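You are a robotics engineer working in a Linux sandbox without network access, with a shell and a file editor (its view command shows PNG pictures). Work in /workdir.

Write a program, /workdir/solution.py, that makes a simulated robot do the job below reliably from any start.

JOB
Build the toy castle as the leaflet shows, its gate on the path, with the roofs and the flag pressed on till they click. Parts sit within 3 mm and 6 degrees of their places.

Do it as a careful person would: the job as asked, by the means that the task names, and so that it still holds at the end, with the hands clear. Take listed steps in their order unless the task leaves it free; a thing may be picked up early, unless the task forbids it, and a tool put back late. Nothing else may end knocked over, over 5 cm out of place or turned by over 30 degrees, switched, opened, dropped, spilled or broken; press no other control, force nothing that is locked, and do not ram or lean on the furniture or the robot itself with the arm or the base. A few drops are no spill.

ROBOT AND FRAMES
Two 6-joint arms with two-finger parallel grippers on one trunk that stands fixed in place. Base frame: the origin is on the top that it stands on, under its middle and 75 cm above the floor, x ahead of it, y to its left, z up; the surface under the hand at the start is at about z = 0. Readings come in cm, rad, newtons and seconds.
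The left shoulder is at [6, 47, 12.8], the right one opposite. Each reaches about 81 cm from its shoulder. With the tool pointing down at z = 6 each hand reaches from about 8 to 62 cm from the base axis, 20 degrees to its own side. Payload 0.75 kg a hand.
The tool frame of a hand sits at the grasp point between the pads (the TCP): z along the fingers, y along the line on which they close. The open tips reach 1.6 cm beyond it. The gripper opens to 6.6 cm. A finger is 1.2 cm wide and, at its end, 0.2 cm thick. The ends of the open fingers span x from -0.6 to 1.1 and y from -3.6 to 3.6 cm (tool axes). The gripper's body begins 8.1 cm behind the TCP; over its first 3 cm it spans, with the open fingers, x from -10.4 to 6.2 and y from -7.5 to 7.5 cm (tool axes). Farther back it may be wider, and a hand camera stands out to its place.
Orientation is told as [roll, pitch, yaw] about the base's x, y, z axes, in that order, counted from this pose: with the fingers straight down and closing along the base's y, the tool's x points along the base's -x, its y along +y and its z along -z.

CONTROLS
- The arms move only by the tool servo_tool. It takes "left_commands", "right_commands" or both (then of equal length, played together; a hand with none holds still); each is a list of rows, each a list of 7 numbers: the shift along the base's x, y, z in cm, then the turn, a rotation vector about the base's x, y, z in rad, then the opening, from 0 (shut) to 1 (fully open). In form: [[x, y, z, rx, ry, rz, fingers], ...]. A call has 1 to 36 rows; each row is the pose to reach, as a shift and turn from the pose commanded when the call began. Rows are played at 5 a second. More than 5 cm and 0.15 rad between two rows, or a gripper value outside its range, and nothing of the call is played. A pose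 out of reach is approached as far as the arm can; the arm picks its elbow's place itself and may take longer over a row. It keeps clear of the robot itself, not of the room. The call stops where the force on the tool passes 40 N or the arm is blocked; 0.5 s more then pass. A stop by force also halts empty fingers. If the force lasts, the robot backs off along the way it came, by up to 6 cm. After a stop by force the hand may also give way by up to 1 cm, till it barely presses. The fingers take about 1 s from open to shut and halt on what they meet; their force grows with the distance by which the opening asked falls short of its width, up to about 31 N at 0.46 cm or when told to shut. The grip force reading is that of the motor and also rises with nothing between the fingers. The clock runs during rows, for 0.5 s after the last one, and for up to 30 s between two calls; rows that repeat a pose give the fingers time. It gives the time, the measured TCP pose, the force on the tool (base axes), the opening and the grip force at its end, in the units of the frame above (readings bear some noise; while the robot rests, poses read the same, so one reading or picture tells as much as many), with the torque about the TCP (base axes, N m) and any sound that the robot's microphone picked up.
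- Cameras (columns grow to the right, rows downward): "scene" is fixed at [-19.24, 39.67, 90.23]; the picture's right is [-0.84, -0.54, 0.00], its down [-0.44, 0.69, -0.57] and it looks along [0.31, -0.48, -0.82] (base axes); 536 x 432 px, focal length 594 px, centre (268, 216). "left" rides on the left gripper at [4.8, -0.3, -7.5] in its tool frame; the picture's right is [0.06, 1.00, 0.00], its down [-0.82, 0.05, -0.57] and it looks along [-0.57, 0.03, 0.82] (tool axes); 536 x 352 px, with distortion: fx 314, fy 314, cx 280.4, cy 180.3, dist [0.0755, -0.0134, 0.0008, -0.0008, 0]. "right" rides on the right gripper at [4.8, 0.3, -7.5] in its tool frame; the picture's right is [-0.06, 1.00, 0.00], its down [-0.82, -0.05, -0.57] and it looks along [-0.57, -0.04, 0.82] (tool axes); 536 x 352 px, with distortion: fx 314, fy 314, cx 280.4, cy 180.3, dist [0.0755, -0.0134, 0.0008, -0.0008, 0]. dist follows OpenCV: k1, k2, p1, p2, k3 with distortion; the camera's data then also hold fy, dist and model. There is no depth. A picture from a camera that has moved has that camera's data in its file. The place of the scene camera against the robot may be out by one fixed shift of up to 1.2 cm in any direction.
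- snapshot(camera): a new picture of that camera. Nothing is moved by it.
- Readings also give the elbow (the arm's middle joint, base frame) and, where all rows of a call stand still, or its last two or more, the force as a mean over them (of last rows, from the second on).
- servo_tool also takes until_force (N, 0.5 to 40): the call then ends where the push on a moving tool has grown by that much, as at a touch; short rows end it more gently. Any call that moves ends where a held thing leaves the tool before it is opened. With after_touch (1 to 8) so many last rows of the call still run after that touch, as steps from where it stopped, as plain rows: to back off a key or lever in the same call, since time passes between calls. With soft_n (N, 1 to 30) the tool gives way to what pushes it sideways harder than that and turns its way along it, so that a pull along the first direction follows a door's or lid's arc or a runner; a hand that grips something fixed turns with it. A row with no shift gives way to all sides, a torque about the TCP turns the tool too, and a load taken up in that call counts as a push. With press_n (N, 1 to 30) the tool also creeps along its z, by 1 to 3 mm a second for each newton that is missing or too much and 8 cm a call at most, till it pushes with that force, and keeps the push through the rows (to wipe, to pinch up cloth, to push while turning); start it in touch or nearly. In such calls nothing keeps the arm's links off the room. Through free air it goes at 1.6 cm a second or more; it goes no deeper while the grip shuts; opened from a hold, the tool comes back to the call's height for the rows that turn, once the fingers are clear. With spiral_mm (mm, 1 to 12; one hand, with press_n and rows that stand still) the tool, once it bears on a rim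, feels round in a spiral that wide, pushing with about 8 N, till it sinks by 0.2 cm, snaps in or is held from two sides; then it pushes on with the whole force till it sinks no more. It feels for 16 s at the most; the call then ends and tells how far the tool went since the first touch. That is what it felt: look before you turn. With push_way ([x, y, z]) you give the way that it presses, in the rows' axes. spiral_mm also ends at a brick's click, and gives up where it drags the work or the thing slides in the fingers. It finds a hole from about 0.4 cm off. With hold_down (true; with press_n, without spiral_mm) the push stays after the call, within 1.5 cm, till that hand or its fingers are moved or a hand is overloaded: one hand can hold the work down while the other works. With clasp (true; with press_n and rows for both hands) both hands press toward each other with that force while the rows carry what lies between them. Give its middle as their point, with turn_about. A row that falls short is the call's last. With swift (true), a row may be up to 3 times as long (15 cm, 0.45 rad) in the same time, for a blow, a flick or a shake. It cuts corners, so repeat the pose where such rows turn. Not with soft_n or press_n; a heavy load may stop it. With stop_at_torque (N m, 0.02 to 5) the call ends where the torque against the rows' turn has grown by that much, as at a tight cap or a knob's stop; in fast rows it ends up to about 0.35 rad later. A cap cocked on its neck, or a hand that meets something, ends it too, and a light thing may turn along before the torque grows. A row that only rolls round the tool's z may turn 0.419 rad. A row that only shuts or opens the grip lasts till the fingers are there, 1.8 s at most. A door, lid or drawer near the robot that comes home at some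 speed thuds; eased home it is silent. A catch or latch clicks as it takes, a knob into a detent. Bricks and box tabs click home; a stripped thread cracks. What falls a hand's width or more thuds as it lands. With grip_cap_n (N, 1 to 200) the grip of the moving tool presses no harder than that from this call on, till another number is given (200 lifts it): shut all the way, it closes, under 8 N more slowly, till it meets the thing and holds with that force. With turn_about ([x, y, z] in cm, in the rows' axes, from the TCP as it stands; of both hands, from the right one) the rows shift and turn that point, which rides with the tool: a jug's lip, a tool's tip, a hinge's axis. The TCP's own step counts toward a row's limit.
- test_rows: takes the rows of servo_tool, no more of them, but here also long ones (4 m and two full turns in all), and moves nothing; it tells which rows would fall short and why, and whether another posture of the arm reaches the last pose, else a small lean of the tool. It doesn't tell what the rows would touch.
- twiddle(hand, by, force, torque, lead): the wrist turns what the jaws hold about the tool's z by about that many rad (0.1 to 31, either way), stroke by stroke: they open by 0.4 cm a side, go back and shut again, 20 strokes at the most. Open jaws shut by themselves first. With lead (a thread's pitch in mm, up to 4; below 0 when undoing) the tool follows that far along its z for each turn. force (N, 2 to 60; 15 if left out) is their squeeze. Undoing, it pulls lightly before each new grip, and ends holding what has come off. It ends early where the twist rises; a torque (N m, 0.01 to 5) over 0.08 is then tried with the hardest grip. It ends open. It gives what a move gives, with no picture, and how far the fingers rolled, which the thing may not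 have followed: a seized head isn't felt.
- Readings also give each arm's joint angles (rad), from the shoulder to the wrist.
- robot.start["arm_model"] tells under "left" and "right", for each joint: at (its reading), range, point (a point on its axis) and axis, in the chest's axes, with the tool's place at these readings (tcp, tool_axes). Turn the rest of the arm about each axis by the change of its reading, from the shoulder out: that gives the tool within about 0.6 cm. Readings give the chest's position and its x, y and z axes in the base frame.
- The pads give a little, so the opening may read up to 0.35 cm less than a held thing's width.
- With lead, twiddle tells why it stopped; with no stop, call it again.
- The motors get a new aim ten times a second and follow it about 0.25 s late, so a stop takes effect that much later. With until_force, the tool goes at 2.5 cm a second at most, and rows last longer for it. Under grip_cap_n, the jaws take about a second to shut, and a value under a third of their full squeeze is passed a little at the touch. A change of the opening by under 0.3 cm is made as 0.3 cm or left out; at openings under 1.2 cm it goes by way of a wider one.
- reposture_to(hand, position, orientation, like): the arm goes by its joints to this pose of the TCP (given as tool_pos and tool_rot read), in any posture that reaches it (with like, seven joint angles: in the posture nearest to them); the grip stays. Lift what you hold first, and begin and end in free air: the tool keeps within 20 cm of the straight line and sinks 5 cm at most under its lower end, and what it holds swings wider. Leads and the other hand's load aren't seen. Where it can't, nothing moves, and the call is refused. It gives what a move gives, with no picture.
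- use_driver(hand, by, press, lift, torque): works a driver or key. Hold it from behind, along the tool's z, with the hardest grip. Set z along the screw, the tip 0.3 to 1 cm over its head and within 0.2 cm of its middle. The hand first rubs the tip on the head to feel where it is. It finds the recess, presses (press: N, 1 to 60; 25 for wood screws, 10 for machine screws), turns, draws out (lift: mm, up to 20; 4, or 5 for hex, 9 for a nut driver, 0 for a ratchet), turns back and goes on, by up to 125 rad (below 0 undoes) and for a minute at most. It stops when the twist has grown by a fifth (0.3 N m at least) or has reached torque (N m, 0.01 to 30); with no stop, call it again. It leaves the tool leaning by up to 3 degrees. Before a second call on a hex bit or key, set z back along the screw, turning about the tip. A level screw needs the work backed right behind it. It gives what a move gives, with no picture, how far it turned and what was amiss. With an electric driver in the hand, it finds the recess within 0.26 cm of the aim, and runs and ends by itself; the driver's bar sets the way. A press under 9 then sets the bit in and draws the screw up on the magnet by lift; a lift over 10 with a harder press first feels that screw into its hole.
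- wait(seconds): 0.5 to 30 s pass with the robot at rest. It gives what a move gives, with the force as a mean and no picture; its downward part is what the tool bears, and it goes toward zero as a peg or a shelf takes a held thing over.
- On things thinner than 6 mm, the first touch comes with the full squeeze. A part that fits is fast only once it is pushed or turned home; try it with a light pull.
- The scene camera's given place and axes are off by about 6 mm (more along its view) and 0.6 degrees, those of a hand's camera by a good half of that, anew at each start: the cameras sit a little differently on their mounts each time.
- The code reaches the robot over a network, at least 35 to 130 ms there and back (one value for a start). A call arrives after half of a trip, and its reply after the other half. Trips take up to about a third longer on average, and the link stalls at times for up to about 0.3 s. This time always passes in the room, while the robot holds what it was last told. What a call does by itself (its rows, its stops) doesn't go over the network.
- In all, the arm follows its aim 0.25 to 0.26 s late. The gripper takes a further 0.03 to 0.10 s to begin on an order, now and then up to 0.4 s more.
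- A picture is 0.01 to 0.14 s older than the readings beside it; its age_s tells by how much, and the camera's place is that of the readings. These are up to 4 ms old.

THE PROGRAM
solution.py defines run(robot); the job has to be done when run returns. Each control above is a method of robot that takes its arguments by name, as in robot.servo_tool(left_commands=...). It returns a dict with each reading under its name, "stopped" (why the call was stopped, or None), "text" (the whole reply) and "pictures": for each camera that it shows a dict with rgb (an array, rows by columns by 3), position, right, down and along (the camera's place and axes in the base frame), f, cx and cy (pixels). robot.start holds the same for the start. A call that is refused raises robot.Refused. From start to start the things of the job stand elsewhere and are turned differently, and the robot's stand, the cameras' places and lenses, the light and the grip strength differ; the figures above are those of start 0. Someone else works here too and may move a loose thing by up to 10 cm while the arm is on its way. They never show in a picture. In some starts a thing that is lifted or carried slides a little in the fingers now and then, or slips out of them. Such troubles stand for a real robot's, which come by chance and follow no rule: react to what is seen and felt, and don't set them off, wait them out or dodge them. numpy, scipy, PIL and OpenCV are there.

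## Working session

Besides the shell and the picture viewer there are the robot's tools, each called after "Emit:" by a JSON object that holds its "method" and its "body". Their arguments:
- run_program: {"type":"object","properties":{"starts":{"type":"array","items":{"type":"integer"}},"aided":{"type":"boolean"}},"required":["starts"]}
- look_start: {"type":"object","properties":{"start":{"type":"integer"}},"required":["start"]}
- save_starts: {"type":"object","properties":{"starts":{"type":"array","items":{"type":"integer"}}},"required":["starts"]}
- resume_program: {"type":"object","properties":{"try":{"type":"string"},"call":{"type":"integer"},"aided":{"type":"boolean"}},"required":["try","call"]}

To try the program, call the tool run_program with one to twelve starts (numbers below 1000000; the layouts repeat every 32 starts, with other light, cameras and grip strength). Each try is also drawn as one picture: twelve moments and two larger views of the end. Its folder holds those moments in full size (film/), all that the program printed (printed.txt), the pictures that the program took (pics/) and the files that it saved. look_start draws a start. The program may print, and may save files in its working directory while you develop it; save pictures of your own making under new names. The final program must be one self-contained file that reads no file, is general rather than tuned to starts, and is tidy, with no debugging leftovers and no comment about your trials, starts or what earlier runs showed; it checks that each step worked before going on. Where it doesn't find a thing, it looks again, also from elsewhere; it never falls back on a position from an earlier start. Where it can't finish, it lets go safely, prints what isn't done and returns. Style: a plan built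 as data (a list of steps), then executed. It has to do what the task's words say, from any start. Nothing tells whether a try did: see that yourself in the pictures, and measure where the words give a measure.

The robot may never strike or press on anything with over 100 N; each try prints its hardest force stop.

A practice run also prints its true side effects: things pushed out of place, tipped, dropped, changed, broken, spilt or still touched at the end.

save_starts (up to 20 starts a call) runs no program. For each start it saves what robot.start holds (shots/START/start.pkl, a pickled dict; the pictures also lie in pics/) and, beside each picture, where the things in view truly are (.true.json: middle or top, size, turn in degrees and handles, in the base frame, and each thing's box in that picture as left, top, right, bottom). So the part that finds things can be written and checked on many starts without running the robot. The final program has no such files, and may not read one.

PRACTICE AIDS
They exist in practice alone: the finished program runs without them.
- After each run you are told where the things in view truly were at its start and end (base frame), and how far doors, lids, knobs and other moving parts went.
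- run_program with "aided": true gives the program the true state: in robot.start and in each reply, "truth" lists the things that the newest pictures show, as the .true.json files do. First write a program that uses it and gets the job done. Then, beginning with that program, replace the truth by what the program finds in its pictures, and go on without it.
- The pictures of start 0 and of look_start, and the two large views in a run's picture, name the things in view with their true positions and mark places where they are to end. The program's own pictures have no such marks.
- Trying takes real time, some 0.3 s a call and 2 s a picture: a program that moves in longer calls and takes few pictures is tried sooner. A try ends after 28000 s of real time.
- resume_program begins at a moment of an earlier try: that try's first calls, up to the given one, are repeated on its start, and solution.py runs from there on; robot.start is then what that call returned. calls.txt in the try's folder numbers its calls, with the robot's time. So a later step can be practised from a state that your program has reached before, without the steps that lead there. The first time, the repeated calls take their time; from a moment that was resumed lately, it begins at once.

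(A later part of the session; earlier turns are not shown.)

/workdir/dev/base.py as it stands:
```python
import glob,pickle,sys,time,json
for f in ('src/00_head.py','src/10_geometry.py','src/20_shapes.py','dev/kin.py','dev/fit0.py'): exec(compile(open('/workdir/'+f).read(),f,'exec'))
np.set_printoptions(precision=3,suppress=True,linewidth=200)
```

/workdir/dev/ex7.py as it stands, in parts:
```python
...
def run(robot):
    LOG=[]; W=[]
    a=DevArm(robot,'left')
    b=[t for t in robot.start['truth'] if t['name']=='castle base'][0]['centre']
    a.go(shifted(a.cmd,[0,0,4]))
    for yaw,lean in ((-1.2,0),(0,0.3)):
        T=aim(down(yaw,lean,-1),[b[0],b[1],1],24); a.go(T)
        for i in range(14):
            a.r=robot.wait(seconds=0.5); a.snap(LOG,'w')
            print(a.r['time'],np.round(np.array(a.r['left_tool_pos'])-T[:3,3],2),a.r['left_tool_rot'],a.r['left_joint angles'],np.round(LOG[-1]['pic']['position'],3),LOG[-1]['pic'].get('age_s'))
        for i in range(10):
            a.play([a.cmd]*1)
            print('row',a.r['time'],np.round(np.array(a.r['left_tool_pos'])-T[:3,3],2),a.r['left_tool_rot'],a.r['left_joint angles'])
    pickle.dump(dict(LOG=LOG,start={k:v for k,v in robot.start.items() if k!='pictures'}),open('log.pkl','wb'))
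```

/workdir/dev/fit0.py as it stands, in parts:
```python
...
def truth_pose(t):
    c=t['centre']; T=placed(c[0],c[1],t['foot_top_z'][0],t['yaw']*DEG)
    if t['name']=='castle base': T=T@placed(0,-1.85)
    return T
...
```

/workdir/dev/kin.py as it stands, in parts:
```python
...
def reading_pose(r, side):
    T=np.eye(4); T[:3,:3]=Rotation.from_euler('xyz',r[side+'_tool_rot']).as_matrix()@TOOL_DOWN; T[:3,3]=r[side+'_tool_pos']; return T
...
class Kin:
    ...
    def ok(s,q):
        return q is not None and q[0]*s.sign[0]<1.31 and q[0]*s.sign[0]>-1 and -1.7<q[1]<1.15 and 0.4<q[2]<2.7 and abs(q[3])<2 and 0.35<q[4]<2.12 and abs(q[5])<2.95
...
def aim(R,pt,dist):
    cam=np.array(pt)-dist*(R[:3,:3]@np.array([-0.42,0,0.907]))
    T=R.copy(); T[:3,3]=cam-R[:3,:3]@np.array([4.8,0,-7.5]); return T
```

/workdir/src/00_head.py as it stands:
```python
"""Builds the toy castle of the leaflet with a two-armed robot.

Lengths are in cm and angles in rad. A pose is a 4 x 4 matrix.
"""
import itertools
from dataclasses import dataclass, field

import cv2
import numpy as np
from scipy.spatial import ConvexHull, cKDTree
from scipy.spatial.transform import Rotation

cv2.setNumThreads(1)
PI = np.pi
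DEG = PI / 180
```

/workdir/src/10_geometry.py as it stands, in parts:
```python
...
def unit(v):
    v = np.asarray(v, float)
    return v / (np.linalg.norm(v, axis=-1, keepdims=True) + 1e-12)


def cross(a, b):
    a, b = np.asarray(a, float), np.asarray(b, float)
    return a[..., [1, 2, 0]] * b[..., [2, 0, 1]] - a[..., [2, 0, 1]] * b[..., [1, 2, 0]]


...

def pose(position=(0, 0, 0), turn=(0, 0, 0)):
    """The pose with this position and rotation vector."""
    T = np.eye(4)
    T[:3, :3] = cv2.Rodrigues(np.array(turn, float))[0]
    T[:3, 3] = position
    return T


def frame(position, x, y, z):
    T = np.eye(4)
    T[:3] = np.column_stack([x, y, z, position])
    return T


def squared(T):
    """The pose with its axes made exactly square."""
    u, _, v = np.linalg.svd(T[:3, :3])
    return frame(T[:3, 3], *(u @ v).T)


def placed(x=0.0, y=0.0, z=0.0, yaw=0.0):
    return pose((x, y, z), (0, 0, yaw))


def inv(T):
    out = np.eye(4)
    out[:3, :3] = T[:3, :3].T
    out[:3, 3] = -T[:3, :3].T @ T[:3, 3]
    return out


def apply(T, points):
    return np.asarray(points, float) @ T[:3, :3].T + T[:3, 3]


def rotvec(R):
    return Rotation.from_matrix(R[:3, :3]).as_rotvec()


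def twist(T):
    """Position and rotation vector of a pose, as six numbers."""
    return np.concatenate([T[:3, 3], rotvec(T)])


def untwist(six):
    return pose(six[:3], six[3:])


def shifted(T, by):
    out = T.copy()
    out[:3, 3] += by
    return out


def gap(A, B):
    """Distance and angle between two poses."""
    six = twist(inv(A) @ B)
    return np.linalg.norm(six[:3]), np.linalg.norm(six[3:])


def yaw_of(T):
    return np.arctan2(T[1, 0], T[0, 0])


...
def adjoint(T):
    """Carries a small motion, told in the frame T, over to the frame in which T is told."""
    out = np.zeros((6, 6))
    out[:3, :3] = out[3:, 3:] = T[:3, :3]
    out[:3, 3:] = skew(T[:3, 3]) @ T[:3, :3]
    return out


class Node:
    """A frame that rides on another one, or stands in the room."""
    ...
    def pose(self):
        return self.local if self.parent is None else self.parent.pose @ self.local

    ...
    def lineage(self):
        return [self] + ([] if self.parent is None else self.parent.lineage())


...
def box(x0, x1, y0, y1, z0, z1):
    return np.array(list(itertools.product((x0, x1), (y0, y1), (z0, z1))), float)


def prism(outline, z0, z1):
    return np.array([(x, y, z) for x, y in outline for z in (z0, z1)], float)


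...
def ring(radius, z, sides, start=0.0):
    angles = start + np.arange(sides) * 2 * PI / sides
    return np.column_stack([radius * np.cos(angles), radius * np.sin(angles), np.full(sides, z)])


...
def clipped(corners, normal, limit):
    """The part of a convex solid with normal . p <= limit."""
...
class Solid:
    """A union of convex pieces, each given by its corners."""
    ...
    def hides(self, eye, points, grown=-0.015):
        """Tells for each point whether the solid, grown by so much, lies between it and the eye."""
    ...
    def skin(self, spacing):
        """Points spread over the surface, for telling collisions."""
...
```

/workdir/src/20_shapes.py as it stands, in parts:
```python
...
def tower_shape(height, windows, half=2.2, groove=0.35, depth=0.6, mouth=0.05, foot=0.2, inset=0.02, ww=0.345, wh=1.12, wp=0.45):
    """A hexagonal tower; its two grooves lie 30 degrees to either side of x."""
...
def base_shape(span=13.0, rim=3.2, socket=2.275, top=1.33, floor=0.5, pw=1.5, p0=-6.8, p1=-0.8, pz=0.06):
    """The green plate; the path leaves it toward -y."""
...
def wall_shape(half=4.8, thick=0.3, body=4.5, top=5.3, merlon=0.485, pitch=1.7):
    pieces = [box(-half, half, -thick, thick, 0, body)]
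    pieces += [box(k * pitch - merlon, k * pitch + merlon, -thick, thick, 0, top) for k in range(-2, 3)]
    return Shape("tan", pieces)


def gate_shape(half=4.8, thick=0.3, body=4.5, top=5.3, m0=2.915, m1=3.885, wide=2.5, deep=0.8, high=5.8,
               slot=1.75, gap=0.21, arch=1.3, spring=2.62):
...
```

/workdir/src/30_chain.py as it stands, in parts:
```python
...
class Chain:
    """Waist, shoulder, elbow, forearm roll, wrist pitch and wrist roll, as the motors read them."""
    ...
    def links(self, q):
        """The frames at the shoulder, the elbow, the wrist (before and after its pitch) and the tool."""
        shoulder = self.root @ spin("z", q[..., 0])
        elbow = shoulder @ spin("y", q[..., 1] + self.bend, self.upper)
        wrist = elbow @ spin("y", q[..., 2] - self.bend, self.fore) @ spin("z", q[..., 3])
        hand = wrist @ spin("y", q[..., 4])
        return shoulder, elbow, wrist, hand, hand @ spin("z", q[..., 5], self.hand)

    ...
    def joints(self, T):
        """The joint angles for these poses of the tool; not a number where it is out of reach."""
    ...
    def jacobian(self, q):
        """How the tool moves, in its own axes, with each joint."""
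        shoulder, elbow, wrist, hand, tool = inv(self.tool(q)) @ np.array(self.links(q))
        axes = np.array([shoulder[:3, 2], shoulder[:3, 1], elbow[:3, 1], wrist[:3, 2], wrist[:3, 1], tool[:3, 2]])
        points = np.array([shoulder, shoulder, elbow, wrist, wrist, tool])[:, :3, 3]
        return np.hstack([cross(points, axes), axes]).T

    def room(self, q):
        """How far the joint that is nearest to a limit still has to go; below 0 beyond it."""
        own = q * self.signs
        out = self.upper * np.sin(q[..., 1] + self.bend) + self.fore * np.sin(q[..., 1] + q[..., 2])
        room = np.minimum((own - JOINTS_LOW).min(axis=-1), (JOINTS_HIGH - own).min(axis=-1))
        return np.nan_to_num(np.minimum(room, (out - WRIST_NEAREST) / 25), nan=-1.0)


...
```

View /workdir/view/a.png

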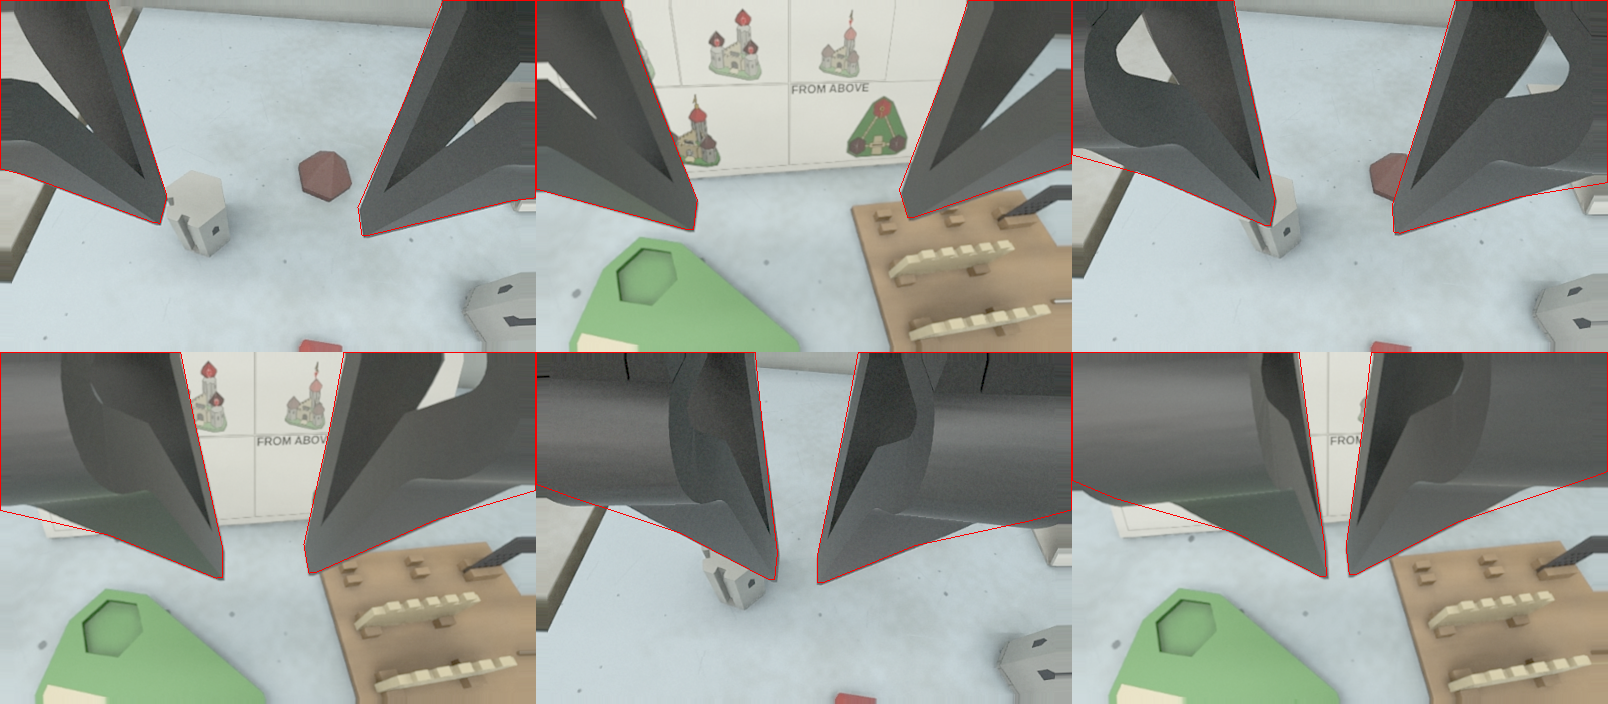

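```bash
cd /workdir && cat > dev/t13.py <<'EOF'
exec(open('/workdir/dev/base.py').read())
exec(open('/workdir/src/30_chain.py').read())
def loads(c,q):
    sh,el,wr,ha,to=c.links(q); g=np.array([0,0,-1.])
    out=np.zeros((6,3))
    axes=[(sh,2),(sh,1),(el,1),(wr,2),(wr,1),(to,2)]
    for j,(F,a) in enumerate(axes):
        out[j]=[F[:3,a]@cross(p-F[:3,3],g) for p in (el[:3,3],wr[:3,3],apply(to,(-1,0,-11)))]
    return out
for run in ('008_start0','008_start25','008_start4'):
    D=pickle.load(open(f'runs/{run}/log.pkl','rb'))
    for side in('left','right'):
        if (run,side)==('008_start4','right'): continue
        c=Chain(D['start'],side); L=[l for l in D['LOG'] if l['side']==side]
        qc=np.array([c.joints(l['cmd']) for l in L]); qm=np.array([c.joints(reading_pose(l['read'],side)) for l in L])
        d=np.sign(np.diff(qc,axis=0)); lag=(qc-qm)[1:]*1000; X=np.array([loads(c,q) for q in qm[1:]]); ok=np.abs(lag).max(1)<150
        s=f'{run} {side} {ok.sum()}'
        for j in range(6):
            A=np.column_stack([np.ones(len(d)),d[:,j],X[:,j,2],d[:,j]*np.abs(X[:,j,2])][:(4 if 0<j<5 else 2)])[ok]
            x=np.linalg.lstsq(A,lag[ok,j],rcond=None)[0]; s+=f'\n   {j} {x.round(2)} sd {lag[ok,j].std():.1f} -> {(lag[ok,j]-A@x).std():.1f}  load {X[:,j,2].min():.0f}..{X[:,j,2].max():.0f}'
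        print(s)
EOF
python3 dev/t13.py
```

```text
008_start0 left 29
   0 [-5.7   1.66] sd 11.7 -> 11.5  load 0..0
   1 [67.74 26.8  -1.92 -0.13] sd 21.6 -> 15.4  load 19..55
   2 [ 299.36 -225.25   -9.24    7.33] sd 31.0 -> 27.1  load 26..34
   3 [ 4.56 13.42 -2.84 -5.73] sd 20.3 -> 18.6  load -3..5
   4 [-26.85  -3.72   2.86   2.66] sd 26.3 -> 25.7  load -3..5
   5 [ 4.5  -0.81] sd 18.0 -> 18.0  load -1..0
008_start0 right 29
   0 [3.27 0.85] sd 8.7 -> 8.6  load 0..0
   1 [31.65 26.75 -1.16 -0.33] sd 16.3 -> 13.0  load 16..52
   2 [ 280.35 -220.11   -8.68    7.49] sd 17.8 -> 13.0  load 23..32
   3 [-0.99  5.96  2.18  2.08] sd 17.9 -> 16.0  load -4..3
   4 [-31.47   1.59   4.36   1.14] sd 17.1 -> 15.6  load -4..3
   5 [-1.23 -0.6 ] sd 14.1 -> 14.1  load -0..1
008_start25 left 28
   0 [-4.9   2.95] sd 6.9 -> 6.3  load 0..0
   1 [25.16 28.88 -1.   -0.35] sd 16.4 -> 11.8  load 23..54
   2 [ 136.55 -139.93   -3.69    4.51] sd 23.1 -> 21.5  load 25..33
   3 [14.58 -7.85 -1.24  5.95] sd 13.6 -> 12.2  load -1..3
   4 [-28.58   7.25  -2.49  -2.12] sd 23.2 -> 22.3  load -5..4
   5 [-1.4  -3.55] sd 10.4 -> 9.7  load -0..0
008_start25 right 29
   0 [ 4.57 -0.64] sd 8.5 -> 8.5  load 0..0
   1 [38.35 16.97 -1.27  0.04] sd 17.1 -> 11.4  load 21..49
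   2 [-19.28  49.23   1.04  -1.53] sd 14.6 -> 13.5  load 23..33
   3 [-3.38  5.7   0.51 -1.95] sd 12.8 -> 12.1  load -5..4
   4 [-25.86   7.64   0.56  -0.21] sd 18.3 -> 16.8  load -5..4
   5 [ 2.28 -0.21] sd 9.8 -> 9.8  load -1..0
008_start4 left 29
   0 [-5.32  3.75] sd 7.6 -> 6.6  load 0..0
   1 [67.09 49.74 -2.02 -0.77] sd 21.0 -> 13.0  load 21..56
   2 [ 375.25 -375.02  -11.26   12.07] sd 31.1 -> 15.6  load 24..33
   3 [ 4.29 14.33  2.09 -3.82] sd 16.7 -> 14.9  load -2..4
   4 [-31.17 -14.41   1.65   6.95] sd 24.9 -> 23.3  load -4..4
   5 [-3.35  2.33] sd 14.6 -> 14.4  load -0..0
```

```bash
cd /workdir && cat > dev/t13.py <<'EOF'
exec(open('/workdir/dev/base.py').read())
exec(open('/workdir/src/30_chain.py').read())
from scipy.optimize import least_squares
def loads(c,q):
    sh,el,wr,ha,to=c.links(q); g=np.array([0,0,-1.])
    out=np.zeros((6,3))
    axes=[(sh,2),(sh,1),(el,1),(wr,2),(wr,1),(to,2)]
    for j,(F,a) in enumerate(axes):
        out[j]=[F[:3,a]@cross(p-F[:3,3],g) for p in (el[:3,3],wr[:3,3],apply(to,(-1,0,-11)))]
    return out
for run in ('008_start0','008_start25','008_start4'):
    D=pickle.load(open(f'runs/{run}/log.pkl','rb'))
    for side in('left','right'):
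        if (run,side)==('008_start4','right'): continue
        c=Chain(D['start'],side); L=[l for l in D['LOG'] if l['side']==side]
        qm=np.array([c.joints(reading_pose(l['read'],side)) for l in L]); X=np.array([loads(c,q) for q in qm[1:]])[:,:,2]
        d=np.sign(np.diff(qm,axis=0))
        def res(p):
            qc=np.array([c.joints(shifted(l['cmd'],p[:3])@pose(turn=p[3:6]/100)) for l in L]); lag=(qc-qm)[1:]*1000
            return np.r_[np.nan_to_num(lag-d*p[6:12]-X*p[12:18]-p[18:24]-d*np.abs(X)*p[24:30]).ravel()/3,p[:6]/2,p[6:12]/30,p[12:18]/3,p[18:24]/3,p[24:30]/.3]
        r=least_squares(res,np.zeros(30),loss='soft_l1'); p=r.x
        print(run,side,D['start'][side+'_tool_rot'],'E',p[:6].round(2),'\n  band',p[6:12].round(1),'grav',p[12:18].round(2),'const',p[18:24].round(0),'lb',p[24:].round(2),'\n  sd',(r.fun[:-30].reshape(-1,6).std(0)*3).round(1))
EOF
python3 dev/t13.py
```

```text
008_start0 left [0.01, 0.007, -0.002] E [-0.08  0.16  0.87  1.61 -1.41 -0.36] 
  band [ 2.8 10.5  6.3  2.4  0.7  3.6] grav [ 0.   -0.61 -0.03 -1.61  0.23 -1.22] const [-0.  1.  1.  0. -2.  0.] lb [ 0.    0.18  0.   -0.24  0.06  0.01] 
  sd [ 7.  10.1 16.1  6.  11.4  6.7]
008_start0 right [-0.007, 0.01, 0.002] E [ 0.07 -0.01  0.81 -1.46 -1.54  0.28] 
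  band [ 2.  10.5  4.6  2.   3.6  5. ] grav [-0.   -0.4  -0.31 -0.98 -1.22  1.77] const [-1.  1. -0.  0.  1. -0.] lb [-0.    0.15  0.13  0.1   0.06 -0.01] 
  sd [3.6 3.8 4.6 1.9 4.4 4. ]
008_start25 left [0.009, 0.007, 0.0] E [-0.03 -0.06  0.73  1.69 -1.49 -0.04] 
  band [2.5 3.6 9.7 1.4 2.9 2.4] grav [ 0.   -0.45 -0.23 -0.97  0.38 -0.49] const [-0.  1.  0. -1. -2.  0.] lb [ 0.    0.33 -0.03  0.06 -0.01  0.01] 
  sd [3.  6.7 6.  2.3 4.5 3.5]
008_start25 right [-0.009, 0.007, 0.002] E [-0.15 -0.22  0.72 -1.78 -1.06  0.04] 
  band [3.2 6.7 9.7 1.4 1.8 2.6] grav [ 0.   -0.66  0.05 -0.88 -0.78 -2.07] const [ 1.  3. -1.  1. -4. -0.] lb [ 0.    0.27 -0.08  0.09 -0.07  0.02] 
  sd [2.9 3.7 4.7 1.6 2.6 3.4]
008_start4 left [0.009, 0.009, 0.002] E [-0.19  0.08  0.9   1.56 -1.63  0.37] 
  band [ 3.9 11.2  2.6  1.2  0.8  2.6] grav [ 0.   -0.58 -0.05 -1.27 -0.68  0.8 ] const [-3. -1.  1.  0.  1. -0.] lb [ 0.    0.13  0.1   0.06  0.   -0.01] 
  sd [2.9 5.  9.2 2.6 5.2 4.1]
```

```bash
cd /workdir
cat > src/35_body.py <<'EOF'


# ---------------------------------------------------------------- the robot's body

PAD = np.array([0.25, 0.0, 0.0])


def finger_shape(sign):
    """A finger with its inner face at y = 0, from sections of (z, half width, inner y, outer y)."""
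    cuts = [box(PAD[0] - half, PAD[0] + half, sign * inner, sign * outer, z, z) for z, half, inner, outer in (
        (1.63, 0.52, 0.05, 0.27), (-2.4, 1.55, 0.35, 1.8), (-4.3, 2.5, 0.5, 2.5), (-5.6, 2.75, 0.55, 2.6),
        (-7.0, 2.0, 0.5, 2.5))]
    return Solid([np.vstack(pair) for pair in zip(cuts, cuts[1:])])


FINGERS = {sign: finger_shape(sign) for sign in (-1, 1)}
HAND = Solid([box(-2.3, 2.7, -7.5, 7.5, -9.8, -7.0), box(-4.3, 2.7, -2.4, 2.4, -16.0, -9.0),
              box(-10.4, -4.0, -2.6, 2.6, -14.0, -8.1), box(3.7, 6.2, -1.4, 1.4, -8.8, -6.3),
              prism(ring(3.8, 0, 8)[:, :2], -23.0, -13.0)])
FOREARM = Solid([prism(ring(3.8, 0, 8)[:, :2], -33.0, 2.0)])
UPPER_ARM = Solid([prism(ring(5.5, 0, 8)[:, :2], -32.0, 3.0)])
TURRET = Solid([prism(ring(8.0, 0, 12)[:, :2], -12.8, 3.0), prism(ring(11.0, 0, 12)[:, :2], -12.8, -11.6)])
SKIN = {solid: solid.skin(spacing) for solid, spacing in (
    (FINGERS[-1], 0.5), (FINGERS[1], 0.5), (HAND, 2.0), (FOREARM, 3.5))}


def gripper(width):
    """The solids of a hand with their poses in the tool's frame."""
    return [(FINGERS[sign], pose((0, sign * width / 2, 0))) for sign in (-1, 1)] + [(HAND, np.eye(4))]
EOF
cat > src/40_arm.py <<'EOF'


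# ---------------------------------------------------------------- an arm

TOOL_DOWN = np.diag([-1.0, 1.0, -1.0])
WIDEST = 6.6


class Trouble(Exception):
    """A step did not go as planned."""


class Arm:
    """Moves one arm and knows where its hand truly is."""

    def __init__(self, robot, side):
        self.robot, self.side = robot, side
        self.chain = Chain(robot.start, side)
        self.offsets, self.foot = np.zeros(6), np.eye(4)
        self.bias, self.slack, self.way = np.zeros(6), np.ones(6), np.zeros(6)
        self.opening, self.held = 1.0, None
        self.note(robot.start)
        self.mount = inv(self.chain.tool(self.q)) @ camera_pose(robot.start["pictures"][side])
        self.eye = self.mount
        self.aim = self.chain.tool(self.q + self.lag(self.q, 0))

    # -- where it is

    def note(self, reply):
        """Takes in the readings of a reply."""
        self.reply = reply
        self.width, self.force = reply[f"{self.side}_width"], np.array(reply[f"{self.side}_wrist_force"])
        turn = Rotation.from_euler("xyz", reply[f"{self.side}_tool_rot"]).as_matrix() @ TOOL_DOWN
        read = frame(reply[f"{self.side}_tool_pos"], *turn.T)
        q = np.delete(reply[f"{self.side}_joint angles"], 2) * self.chain.signs
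        weights = np.array([0.1] * 3 + [1.0] * 3)
        rows = np.vstack([self.chain.jacobian(q) * weights[:, None], np.eye(6)])
        off = np.r_[twist(inv(self.chain.tool(q)) @ read) * weights, np.zeros(6)]
        self.stand(q + np.linalg.lstsq(rows, off, rcond=None)[0])

    def stand(self, q):
        self.q, self.hand = q, Node(self.tool(q))
        if self.held:
            self.held.parent = self.hand

    def tool(self, q):
        return self.foot @ self.chain.tool(q + self.offsets)

    def joints(self, T):
        return self.chain.joints(inv(self.foot) @ T) - self.offsets

    def solids(self):
        """The arm's solids with their poses."""
        shoulder, elbow, wrist, _, tool = (self.foot @ T for T in self.chain.links(self.q + self.offsets))
        return [(TURRET, shoulder), (UPPER_ARM, elbow), (FOREARM, wrist)] + [
            (solid, tool @ T) for solid, T in gripper(self.width)]

    # -- moving

    def lag(self, q, way):
        """How far the command has to lead each joint against weight and friction when it goes that way."""
        shoulder, elbow, wrist, _, tool = self.chain.links(q)
        weight = apply(tool, (-1, 0, -11))
        lever = [cross(weight - T[:3, 3], (0, 0, -1)) @ T[:3, axis] for T, axis in (
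            (shoulder, 2), (shoulder, 1), (elbow, 1), (wrist, 2), (wrist, 1), (tool, 2))]
        friction = np.array([3.2, 8 + 0.2 * abs(lever[1]), 7.5, 2.0, 2.5, 3.3]) * self.slack
        return (friction * way - np.array([0, 0.52, 0.12, 1.0, 0.4, 0]) * lever) / 1000 + self.bias

    def send(self, aims, **options):
        """Plays these commanded poses; tells whether all of them were played."""
        for first in range(0, len(aims), 36):
            part = aims[first:first + 36]
            rows = [[*(T[:3, 3] - self.aim[:3, 3]), *rotvec(T[:3, :3] @ self.aim[:3, :3].T), self.opening]
                    for T in part]
            self.note(self.robot.servo_tool(**{f"{self.side}_commands": np.round(rows, 5).tolist()}, **options))
            self.aim = part[-1]
            if self.reply["stopped"] or any("out of reach" in key for key in self.reply):
                self.aim = self.chain.tool(self.q + self.lag(self.q, 0))
                return False
        return True

    def follow(self, path, stride=4.0, rest=1, **options):
        """Goes through these joint angles, by at most so many cm a row."""
        aims, at, last = [], self.q, self.chain.joints(self.aim)
        if not np.abs(last - at).max() < 0.3:
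            last = at
        for q in path:
            self.way = np.clip((q - at) / 0.0015, -1, 1)
            ahead = q + self.lag(q, self.way)
            for count in itertools.count(1):
                poses = self.chain.tool(np.linspace(last, ahead, count + 1))
                steps = np.array([gap(A, B) for A, B in zip([(aims or [self.aim])[-1], *poses[1:]], poses[1:])])
                if (steps.max(0) < (stride, 0.14)).all() or count > 80:
                    break
            aims, at, last = aims + list(poses[1:]), q, ahead
        return self.send(aims + aims[-1:] * rest, **options)

    def line(self, T, spacing=2.0):
        """The joint angles along the straight way from where the tool is to this pose."""
        here = self.hand.pose
        turn, shift = rotvec(inv(here) @ T), T[:3, 3] - here[:3, 3]
        count = 1 + int(max(np.linalg.norm(shift) / spacing, np.linalg.norm(turn) / 0.1))
        return self.joints(np.array([shifted(here @ pose(turn=turn * k / count), shift * k / count)
                                     for k in range(1, count + 1)]))

    def slide(self, T, stride=1.5, **options):
        path = self.line(T)
        if self.chain.room(path).min() < -0.04:
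            raise Trouble("the way is out of reach")
        return self.follow(path, stride, **options)

    def nudge(self, T, **options):
        """Makes a short move and learns from where it ends."""
        want, before = self.joints(T), self.way
        if not self.slide(T, **options):
            return False
        short = np.clip(want - self.q, -0.02, 0.02)
        turned = (before * self.way < 0.5) & (np.abs(self.way) == 1)
        friction = self.lag(want, 1) - self.lag(want, 0)
        self.slack = np.clip(self.slack * (1 + 0.4 * turned * short * self.way / friction), 0.3, 2.2)
        self.bias = self.bias + np.where(turned, 0.4, 0.8) * short
        return True

    def settle(self, T, point=PAD, within=0.06, tries=6):
        """Brings the tool to this pose until this point of it is right, the height aside."""
        for _ in range(tries):
            off = apply(self.hand.pose, point) - apply(T, point)
            if np.linalg.norm(off * (1, 1, 0.25)) < within and gap(self.hand.pose, T)[1] < 0.004 + within / 10:
                return True
            self.nudge(T)
        return False

    def jaws(self, width):
        self.opening = float(np.clip(width / WIDEST, 0, 1))
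        self.send([self.aim] * 3)

    def look(self, others=()):
        """A new picture of the hand's camera."""
        picture = self.robot.snapshot(camera=self.side)["pictures"][self.side]
        q = self.chain.joints(camera_pose(picture) @ inv(self.mount))
        if np.abs(q - self.q).max() < 0.05:
            self.stand(q)
        return View(picture, self, others)
EOF
cat > src/50_view.py <<'EOF'


# ---------------------------------------------------------------- pictures

def camera_pose(picture):
    return squared(frame(picture["position"], picture["right"], picture["down"], picture["along"]))


def trust(shift, turn, axes=np.eye(3)):
    """The weight of a pose that is known to these spreads, told in axes that are turned so from its own."""
    weights = 1 / np.r_[np.broadcast_to(shift, 3), np.broadcast_to(turn, 3)] ** 2
    turned = np.kron(np.eye(2), axes[:3, :3])
    return turned.T @ np.diag(weights) @ turned


class Thing(Node):
    def __init__(self, name, shape, local, parent=None):
        super().__init__(local, parent)
        self.name, self.shape = name, shape


class View:
    """A picture of a hand's camera, freed of distortion, with what hides things in it."""

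    def __init__(self, picture, arm, others=()):
        self.arm, self.q, self.hand = arm, arm.q, arm.hand
        self.camera = Node(arm.eye, arm.hand)
        self.f, self.centre = picture["f"], np.array([picture["cx"], picture["cy"]]) - 0.5
        self.size = np.array(picture["rgb"].shape[1::-1])
        K = np.array([[self.f, 0, self.centre[0]], [0, picture.get("fy", self.f), self.centre[1]], [0, 0, 1]])
        plain = np.array([[self.f, 0, self.centre[0]], [0, self.f, self.centre[1]], [0, 0, 1]])
        maps = cv2.initUndistortRectifyMap(K, np.array(picture.get("dist", np.zeros(5))), None, plain,
                                           tuple(self.size), cv2.CV_32FC1)
        self.rgb = cv2.remap(picture["rgb"], *maps, cv2.INTER_CUBIC, borderMode=cv2.BORDER_REPLICATE)
        self.smooth = cv2.GaussianBlur(self.rgb.astype(np.float32), (0, 0), 0.6)
        valid = cv2.remap(np.ones(self.size[::-1], np.uint8), *maps, cv2.INTER_NEAREST)
        for solid, T in gripper(arm.width)[:2]:
            for piece in solid.pieces[:3]:
                cv2.fillConvexPoly(valid, self.outline(apply(inv(arm.eye) @ T, piece)), 0)
        self.valid = cv2.erode(valid, np.ones((9, 9), np.uint8), borderValue=0)
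        self.screens = [solid for other in others for solid in other.solids()]
        steps = np.linalg.norm(self.smooth[::4, 2::4] - self.smooth[::4, :-2:4], axis=2)
        self.grain = max(1.5, float(np.median(steps)))

    def project(self, points):
        """Pixels of points that are told in the camera's frame."""
        return points[..., :2] / np.maximum(points[..., 2:], 0.3) * self.f + self.centre

    def outline(self, corners):
        if corners[:, 2].min() < 0.5 < corners[:, 2].max():
            corners = clipped(corners, (0, 0, -1), -0.5)
        return cv2.convexHull(np.round(self.project(corners)).astype(np.int32))

    def shows(self, pixels):
        u, v = np.moveaxis(np.clip(np.round(pixels).astype(int), 0, self.size - 1), -1, 0)
        return self.valid[v, u] > 0

    def rays(self, pixels):
        flat = (np.asarray(pixels, float) - self.centre) / self.f
        return unit(np.concatenate([flat, np.ones_like(flat[..., :1])], axis=-1)) @ self.camera.pose[:3, :3].T

    def unhidden(self, points, screens):
        """Tells for points in the room whether the camera sees them past these solids."""
        camera = self.camera.pose
        seen = apply(inv(camera), points)
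        free = (seen[:, 2] > 1) & self.shows(self.project(seen))
        for solid, T in self.screens + screens:
            back = inv(T)
            free[free] = ~solid.hides(apply(back, camera[:3, 3]), apply(back, points[free]), 0.0)
        return free

    def visible(self, shape, T, screens=()):
        """Which edge points of a shape at this pose are to be seen."""
        eye = apply(inv(T), self.camera.pose[:3, 3])
        toward = unit(eye - shape.points)
        one, other = (toward * shape.one).sum(1), (toward * shape.other).sum(1)
        keep = (np.maximum(one, other) > 0) & (~shape.rounded | (one * other < 0))
        keep &= np.abs((toward * shape.ways).sum(1)) < 0.98
        keep[keep] = ~shape.solid.hides(eye, shape.points[keep])
        keep[keep] = self.unhidden(apply(T, shape.points[keep]), list(screens))
        return np.flatnonzero(keep)

    def edges(self, shape, T, which):
        """The points in the camera's frame, their pixels and the edges' normals in the picture."""
        T = inv(self.camera.pose) @ T
        points = apply(T, shape.points[which])
        pixels = self.project(points)
        along = unit(self.project(points + 0.01 * shape.ways[which] @ T[:3, :3].T) - pixels)
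        return points, pixels, along[:, ::-1] * (-1, 1)

    def nearest_edge(self, pixels, normals, blur):
        """How far along each normal the likeliest edge lies, and its weight."""
        reach = int(2.5 * blur + 3)
        steps = np.arange(-reach, reach + 1.0)
        across = pixels[:, None] + steps[:, None] * normals[:, None]
        profile = 0
        for aside in (-1.5, 0, 1.5):
            at = (across + aside * (normals[:, None, ::-1] * (1, -1))).astype(np.float32)
            profile = profile + cv2.remap(self.smooth, at, None, cv2.INTER_LINEAR, borderMode=cv2.BORDER_REPLICATE) / 3
        slope = np.linalg.norm(profile[:, 2:] - profile[:, :-2], axis=2)
        before, peak, after = slope[:, :-2], slope[:, 1:-1], slope[:, 2:]
        off = steps[2:-2] + np.clip(0.5 * (before - after) / np.minimum(before - 2 * peak + after, -1e-6), -0.5, 0.5)
        peak = peak * (peak >= before) * (peak > after) * (peak > 1.7 * self.grain) * self.shows(across[:, 2:-2])
        best = (np.minimum(peak, 40) ** 0.5 * np.exp(-0.3 * (off / blur) ** 2)).argmax(axis=1)[:, None]
        off, peak = np.take_along_axis(off, best, 1)[:, 0], np.take_along_axis(peak, best, 1)[:, 0]
        return off, np.minimum(peak / 24, 1)


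@dataclass
class Match:
    """How well a thing's edges lie on those of a picture."""
    count: int = 0
    hits: int = 0

    @property
    def share(self):
        return self.hits / (self.count + 3)


def solids_of(things, but=None):
    return [(thing.shape.solid, thing.pose) for thing in things if thing is not but]


def fit(pairs, loose, things=(), blurs=(3, 2, 1.4, 1, 0.7)):
    """Moves the loose nodes, each held by its weight, until each pair's thing lies on the edges of its view.

    Gives a match for each pair and the weight with which the nodes are then known.
    """
    nodes = list(loose)
    began = [inv(node.local) for node in nodes]
    prior = block_diag(*loose.values())
    for stage, blur in enumerate(blurs):
        if stage % 2 == 0:
            seen = [view.visible(thing.shape, thing.pose, solids_of(things, thing)) for view, thing in pairs]
        for _ in range(2):
            weight, matches = prior.copy(), []
            pull = -prior @ np.concatenate([twist(T @ node.local) for T, node in zip(began, nodes)])
            for (view, thing), which in zip(pairs, seen):
                matches.append(Match(len(which)))
                if len(which) < 4:
                    continue
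                points, pixels, normals = view.edges(thing.shape, thing.pose, which)
                off, strength = view.nearest_edge(pixels, normals, blur)
                matches[-1].hits = int(((strength > 0) & (np.abs(off) < 1)).sum())
                depth = points[:, 2:]
                slope = np.hstack([normals, -(normals * points[:, :2]).sum(1, keepdims=True) / depth]) * view.f / depth
                rows = np.zeros((len(which), len(prior)))
                for sign, end in ((1, thing), (-1, view.camera)):
                    for node in end.lineage():
                        if node in loose:
                            T, k = inv(node.pose) @ view.camera.pose, 6 * nodes.index(node)
                            push = sign * slope @ T[:3, :3].T
                            rows[:, k:k + 6] += np.hstack([push, cross(apply(T, points), push)])
                share = strength / (1 + (off / blur) ** 2) ** 2 / (2 * blur ** 2)
                weight += rows.T @ (rows * share[:, None])
                pull += rows.T @ (share * off)
            for node, step in zip(nodes, np.linalg.solve(weight, pull).reshape(-1, 6)):
                node.local = node.local @ untwist(step)
    return matches, weight
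EOF
sed -i 's/^from scipy.spatial import Conv/from scipy.linalg import block_diag\nfrom scipy.optimize import least_squares\nfrom scipy.spatial import Conv/' src/00_head.py
cat > dev/lib.py <<'EOF'
# dev loader: all of src + helpers
import glob,pickle,sys,time,json,os,copy
for f in sorted(glob.glob('/workdir/src/*.py')): exec(compile(open(f).read(),f,'exec'))
exec(compile(open('/workdir/dev/util.py').read(),'util.py','exec'))
EOF
cat > dev/util.py <<'EOF'
import pickle,time,sys,os,copy
np.set_printoptions(precision=3,suppress=True,linewidth=200)
def draw(view,things,S=3,crop=None,size=400,allthings=None,pad=8,gamma=1):
    im=cv2.resize(view.rgb,None,fx=S,fy=S,interpolation=cv2.INTER_CUBIC)[:,:,::-1].copy(); U=[]
    if gamma!=1: im=((im/255.)**gamma*255).astype(np.uint8)
    for th in things:
        w=view.visible(th.shape,th.pose,solids_of(allthings or things,th))
        if len(w)<1: continue
        p,uv,n=view.edges(th.shape,th.pose,w); d,st=view.nearest_edge(uv,n,.7)
        if crop is not None and th in crop: U.append(uv)
        for u,dd,o in zip(uv,d,st):
            cv2.circle(im,tuple(np.round(((u+.5)*S-.5)*8).astype(int)),9,(255,255,0) if o>0 and abs(dd)<1 else (255,0,255),-1,cv2.LINE_AA,3)
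    if U:
        U=np.vstack(U); c=(U.min(0)+U.max(0))/2*S; r=(np.ptp(U,axis=0).max()/2+pad)*S
        im=cv2.warpAffine(im,np.array([[size/2/r,0,size/2-c[0]*size/2/r],[0,size/2/r,size/2-c[1]*size/2/r]]),(size,size),flags=cv2.INTER_AREA)
    elif crop is not None: im=np.zeros((size,size,3),np.uint8)
    else: im=cv2.resize(im,None,fx=size/im.shape[1],fy=size/im.shape[1],interpolation=cv2.INTER_AREA)
    return im[::-1,::-1].copy()
def montage(ims,nc,out='/workdir/view/a.png'):
    ims=list(ims)
    while len(ims)%nc: ims.append(ims[0]*0)
    cv2.imwrite(out,np.vstack([np.hstack(ims[i:i+nc]) for i in range(0,len(ims),nc)]))
def truth_pose(t):
    c=t['centre']; T=placed(c[0],c[1],t['foot_top_z'][0],t['yaw']*DEG)
    if t['name']=='castle base': T=T@placed(0,-1.85)
    return T
def six(T): return np.r_[T[:3,3],rotvec(T)/DEG].round(2)
EOF
python3 -c "
exec(open('/workdir/dev/lib.py').read())
print({len(v) for v in SKIN.values()})
s=pickle.load(open('shots/8/start.pkl','rb')); print(s.keys())
print(open(glob.glob('shots/8/pics/*scene.true.json')[0]).read()[:300])
import json
for st in (0,8,11):
  for t in json.load(open(glob.glob(f'shots/{st}/pics/*scene.true.json')[0])):
    if t['name'] in('gate wall','toy flag','tower roof','slotted board'): print(t)
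"

```

```text
{360, 146, 835}
dict_keys(['stopped', 'text', 'time', 'left_tool_pos', 'left_tool_rot', 'left_wrist_force', 'left_moment', 'left_width', 'left_grasp_force', 'left_joint angles', 'left_elbow', 'right_tool_pos', 'right_tool_rot', 'right_wrist_force', 'right_moment', 'right_width', 'right_grasp_force', 'right_joint angles', 'right_elbow', 'chest position', 'chest axes', 'pictures', 'arm_model'])
{"time_s": 0.0, "things": [{"name": "castle base", "centre": [22.4, 3.7, 0.7], "size": [19.4, 18.7, 1.3], "yaw": 149.0, "tilt": 0, "foot_top_z": [0.0, 1.3], "box": [268, 233, 350, 288]}, {"name": "short tower", "centre": [27.6, 31.9, 3.9], "size": [5.1, 4.4, 7.8], "yaw": 94.0, "tilt": 0, "foot_top_zTraceback (most recent call last):
  File "<string>", line 9, in <module>
    if t['name'] in('gate wall','toy flag','tower roof','slotted board'): print(t)
       ~^^^^^^^^
TypeError: string indices must be integers, not 'str'
```

```bash
cd /workdir && cat > src/55_calibration.py <<'EOF'


# ---------------------------------------------------------------- calibration

JOINT_SPREAD, EYE_SPREAD, FOOT_SPREAD = [0.04] * 6, [0.3, 0.3, 0.5] + [0.006] * 3, [0.05] * 3
STANCE = trust(0.025, 0.002)


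@dataclass
class Sighting:
    """Where a camera saw the base, and how well."""
    arm: object
    q: np.ndarray
    seen: np.ndarray
    weight: np.ndarray


def calibrate(arms, base, sightings):
    """Finds the joints' zeros, the cameras' mounts and the base's pose that agree best with the sightings."""
    spread = np.array([5.0, 5.0, 0.3] + (JOINT_SPREAD + EYE_SPREAD + FOOT_SPREAD) * len(arms))
    first = placed(*base.local[:2, 3], 0, yaw_of(base.local))
    scales = []
    for s in sightings:
        carry = adjoint(inv(s.arm.eye @ s.seen))
        scales.append(np.linalg.inv(np.linalg.cholesky(np.linalg.inv(s.weight) + carry @ np.linalg.inv(STANCE) @ carry.T)))

    def misfits(x):
        values = x * spread
        base.local = first @ placed(values[0], values[1], 0, values[2])
        for arm, own in zip(arms, values[3:].reshape(len(arms), -1)):
            arm.offsets, arm.eye, arm.foot = own[:6], arm.mount @ untwist(own[6:12]), pose(own[12:])
        back = inv(base.local)
        return np.array([scale @ twist(back @ s.arm.tool(s.q) @ s.arm.eye @ s.seen) for s, scale in zip(sightings, scales)])

    def residuals(x):
        off = misfits(x)
        return np.r_[(off / (1 + (off ** 2).sum(1, keepdims=True) / 40) ** 0.4).ravel(), x]

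    now = np.r_[0, 0, 0, np.ravel([np.r_[a.offsets, twist(inv(a.mount) @ a.eye), a.foot[:3, 3]] for a in arms])]
    off = misfits(least_squares(residuals, now / spread, method="lm", max_nfev=12 * len(spread)).x)
    for arm in arms:
        arm.stand(arm.q)
    return np.linalg.norm(off, axis=1)
EOF
python3 - <<'EOF'
s=open('/workdir/src/10_geometry.py').read()
s=s.replace('''    return Rotation.from_matrix(R[:3, :3]).as_rotvec()
''','''    sine = np.array([R[2, 1] - R[1, 2], R[0, 2] - R[2, 0], R[1, 0] - R[0, 1]]) / 2
    cosine = (R[0, 0] + R[1, 1] + R[2, 2] - 1) / 2
    if cosine < -0.9:
        return Rotation.from_matrix(R[:3, :3]).as_rotvec()
    length = np.sqrt(sine @ sine) + 1e-15
    return sine * np.arctan2(length, cosine) / length
''')
open('/workdir/src/10_geometry.py','w').write(s)
EOF
cat > dev/t14.py <<'EOF'
exec(open('/workdir/dev/lib.py').read())
class R: pass
M=pickle.load(open('dev/cal.pkl','rb'))
SH={'short tower':tower_shape(7.8,[4.3]),'tall tower':tower_shape(10.4,[4.3,7.35]),'castle wall':wall_shape(),'gate wall':gate_shape()}
for st in (0,25):
    run=f'008_start{st}'; D=pickle.load(open(f'runs/{run}/log.pkl','rb')); r=R(); r.start=pickle.load(open(f'shots/{st}/start.pkl','rb'))
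    A={s:Arm(r,s) for s in('left','right')}; truth=D['start']['truth']
    Tb=truth_pose([t for t in truth if t['name']=='castle base'][0]); base=Thing('base',base_shape(),Tb.copy())
    C=pickle.load(open('dev/C.pkl','rb')); S=[]; other=[]
    t0=time.time()
    for i,l in enumerate(D['LOG']):
        a=A[l['side']]; k,mount,off,eye=C[run,l['side']]; a.offsets=off; a.eye=eye
        a.note(l['read']); q=a.chain.joints(camera_pose(l['pic'])@inv(a.mount))
        if not np.abs(q-a.q).max()<.05: continue
        a.stand(q); v=View(l['pic'],a)
        if i%30%3==2: other.append(v); continue
        base.local=Tb.copy(); m,w=fit([(v,base)],{base:trust(1,.05)},blurs=(4,3,2,1.4,1,.7))
        S.append(Sighting(a,q,inv(v.camera.pose)@base.pose,w))
    print('fit time',(time.time()-t0)/60, np.sqrt(np.diag(np.linalg.inv(w))))
    for n,foot in ((20,.001),(20,.05),(20,.5),(8,.001),(8,.05),(5,.05)):
        FOOT_SPREAD[:]=[foot]*3; base.local=Tb.copy(); t0=time.time()
        use=[s for a in A.values() for s in [s for s in S if s.arm is a][:n]]
        off=calibrate(list(A.values()),base,use)
        print(st,n,foot,'t',round(time.time()-t0,1),'chi',np.median(off).round(1),off.max().round(1),'base',six(inv(Tb)@base.local)[[0,1,5]],[(a.foot[:3,3]).round(2) for a in A.values()])
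        E={s:[] for s in A}
        for v in other:
            v.hand.local=v.arm.tool(v.q); v.camera.local=v.arm.eye
            for t in truth:
                if t['name'] in SH and t['tilt']<3:
                    th=Thing('t',SH[t['name']],truth_pose(t)); T0=th.local
                    if len(v.visible(th.shape,T0))<70 or np.linalg.norm(T0[:3,3]-v.camera.pose[:3,3])>30: continue
                    m,w=fit([(v,th)],{th:trust(.5,.03)},blurs=(5,4,3,2,1.4,1,.7))
                    if m[0].share>.75: E[v.arm.side].append(th.local[:3,3]-T0[:3,3])
        print('    ',[(s,len(e),np.median(e,0).round(2),np.std(e,0).round(2)) for s,e in E.items()])
EOF
time python3 dev/t14.py
```

```text
Traceback (most recent call last):
  File "/workdir/dev/t14.py", line 3, in <module>
    M=pickle.load(open('dev/cal.pkl','rb'))
AttributeError: Can't get attribute 'Kin' on <module '__main__' from '/workdir/dev/t14.py'>

real	0m0.429s
user	0m0.521s
sys	0m0.053s
```

```bash
cd /workdir && sed -i "s|^M=pickle.load.*|class Kin: pass|" dev/t14.py && time python3 dev/t14.py
```

```text
fit time 0.012708620230356852 [0.016 0.019 0.041 0.005 0.007 0.003]
0 20 0.001 t 0.8 chi 1.2 12.8 base [ 0.62  0.47 -0.32] [array([ 0.,  0., -0.]), array([-0., -0., -0.])]
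     [('left', 1, array([-0.51, -0.5 ,  0.02]), array([0., 0., 0.])), ('right', 0, np.float64(nan), np.float64(nan))]
0 20 0.05 t 0.9 chi 1.1 12.8 base [ 0.68  0.48 -0.32] [array([ 0.  ,  0.04, -0.02]), array([-0.  , -0.04, -0.02])]
     [('left', 1, array([-0.54, -0.49,  0.01]), array([0., 0., 0.])), ('right', 0, np.float64(nan), np.float64(nan))]
0 20 0.5 t 0.9 chi 1.1 12.7 base [ 0.8   0.5  -0.37] [array([ 0.02,  0.11, -0.11]), array([-0.01, -0.1 , -0.11])]
     [('left', 0, np.float64(nan), np.float64(nan)), ('right', 0, np.float64(nan), np.float64(nan))]
0 8 0.001 t 0.6 chi 1.1 6.3 base [ 0.56  0.47 -0.11] [array([ 0.,  0., -0.]), array([-0., -0., -0.])]
     [('left', 1, array([-0.46, -0.46,  0.  ]), array([0., 0., 0.])), ('right', 0, np.float64(nan), np.float64(nan))]
0 8 0.05 t 0.4 chi 1.1 6.2 base [ 0.58  0.47 -0.11] [array([ 0.  ,  0.01, -0.01]), array([-0.  , -0.01, -0.01])]
     [('left', 1, array([-0.47, -0.47, -0.  ]), array([0., 0., 0.])), ('right', 0, np.float64(nan), np.float64(nan))]
0 5 0.05 t 0.3 chi 1.1 5.4 base [ 0.5   0.46 -0.08] [array([ 0., -0., -0.]), array([-0.,  0., -0.])]
     [('left', 2, array([-0.41, -0.46, -0.01]), array([0.01, 0.  , 0.  ])), ('right', 0, np.float64(nan), np.float64(nan))]
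fit time 0.01152415672938029 [0.012 0.018 0.043 0.006 0.004 0.002]
25 20 0.001 t 0.5 chi 1.2 3.0 base [ 0.1  -0.14  0.85] [array([ 0.,  0., -0.]), array([-0., -0.,  0.])]
     [('left', 1, array([-0.06, -0.18,  0.06]), array([0., 0., 0.])), ('right', 6, array([ 0.25,  0.17, -0.08]), array([0.1 , 0.08, 0.04]))]
25 20 0.05 t 0.6 chi 1.2 3.0 base [ 0.12 -0.11  0.85] [array([ 0.  ,  0.02, -0.02]), array([-0.  , -0.02,  0.01])]
     [('left', 1, array([-0.07, -0.17,  0.05]), array([0., 0., 0.])), ('right', 6, array([ 0.25,  0.17, -0.08]), array([0.1 , 0.08, 0.04]))]
25 20 0.5 t 0.6 chi 1.2 2.9 base [ 0.16 -0.04  0.87] [array([ 0.01,  0.06, -0.15]), array([-0.01, -0.07,  0.11])]
     [('left', 1, array([-0.06, -0.17,  0.01]), array([0., 0., 0.])), ('right', 7, array([ 0.22,  0.17, -0.07]), array([0.1 , 0.08, 0.05]))]
25 8 0.001 t 0.2 chi 1.2 2.0 base [ 0.08 -0.19  0.81] [array([0., 0., 0.]), array([-0., -0., -0.])]
     [('left', 1, array([-0.02, -0.17,  0.08]), array([0., 0., 0.])), ('right', 6, array([ 0.28,  0.15, -0.06]), array([0.1 , 0.08, 0.04]))]
25 8 0.05 t 0.3 chi 1.2 2.0 base [ 0.1  -0.17  0.82] [array([0.  , 0.02, 0.  ]), array([-0.  , -0.02, -0.  ])]
     [('left', 1, array([-0.02, -0.16,  0.08]), array([0., 0., 0.])), ('right', 6, array([ 0.28,  0.16, -0.06]), array([0.1 , 0.08, 0.04]))]
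25 5 0.05 t 0.2 chi 0.9 2.1 base [ 0.07 -0.23  0.91] [array([0.  , 0.01, 0.  ]), array([-0.  , -0.01, -0.  ])]
     [('left', 1, array([-0.03, -0.21,  0.03]), array([0., 0., 0.])), ('right', 6, array([ 0.26,  0.11, -0.05]), array([0.07, 0.07, 0.05]))]
numpy/_core/fromnumeric.py:3860: RuntimeWarning: Mean of empty slice.
  return _methods._mean(a, axis=axis, dtype=dtype,
numpy/_core/_methods.py:144: RuntimeWarning: invalid value encountered in scalar divide
  ret = ret.dtype.type(ret / rcount)
numpy/_core/_methods.py:222: RuntimeWarning: Degrees of freedom <= 0 for slice
  ret = _var(a, axis=axis, dtype=dtype, out=out, ddof=ddof,
numpy/_core/_methods.py:180: RuntimeWarning: invalid value encountered in divide
  arrmean = um.true_divide(arrmean, div, out=arrmean,
numpy/_core/_methods.py:214: RuntimeWarning: invalid value encountered in scalar divide
  ret = ret.dtype.type(ret / rcount)

real	0m9.998s
user	0m10.122s
sys	0m0.227s
```

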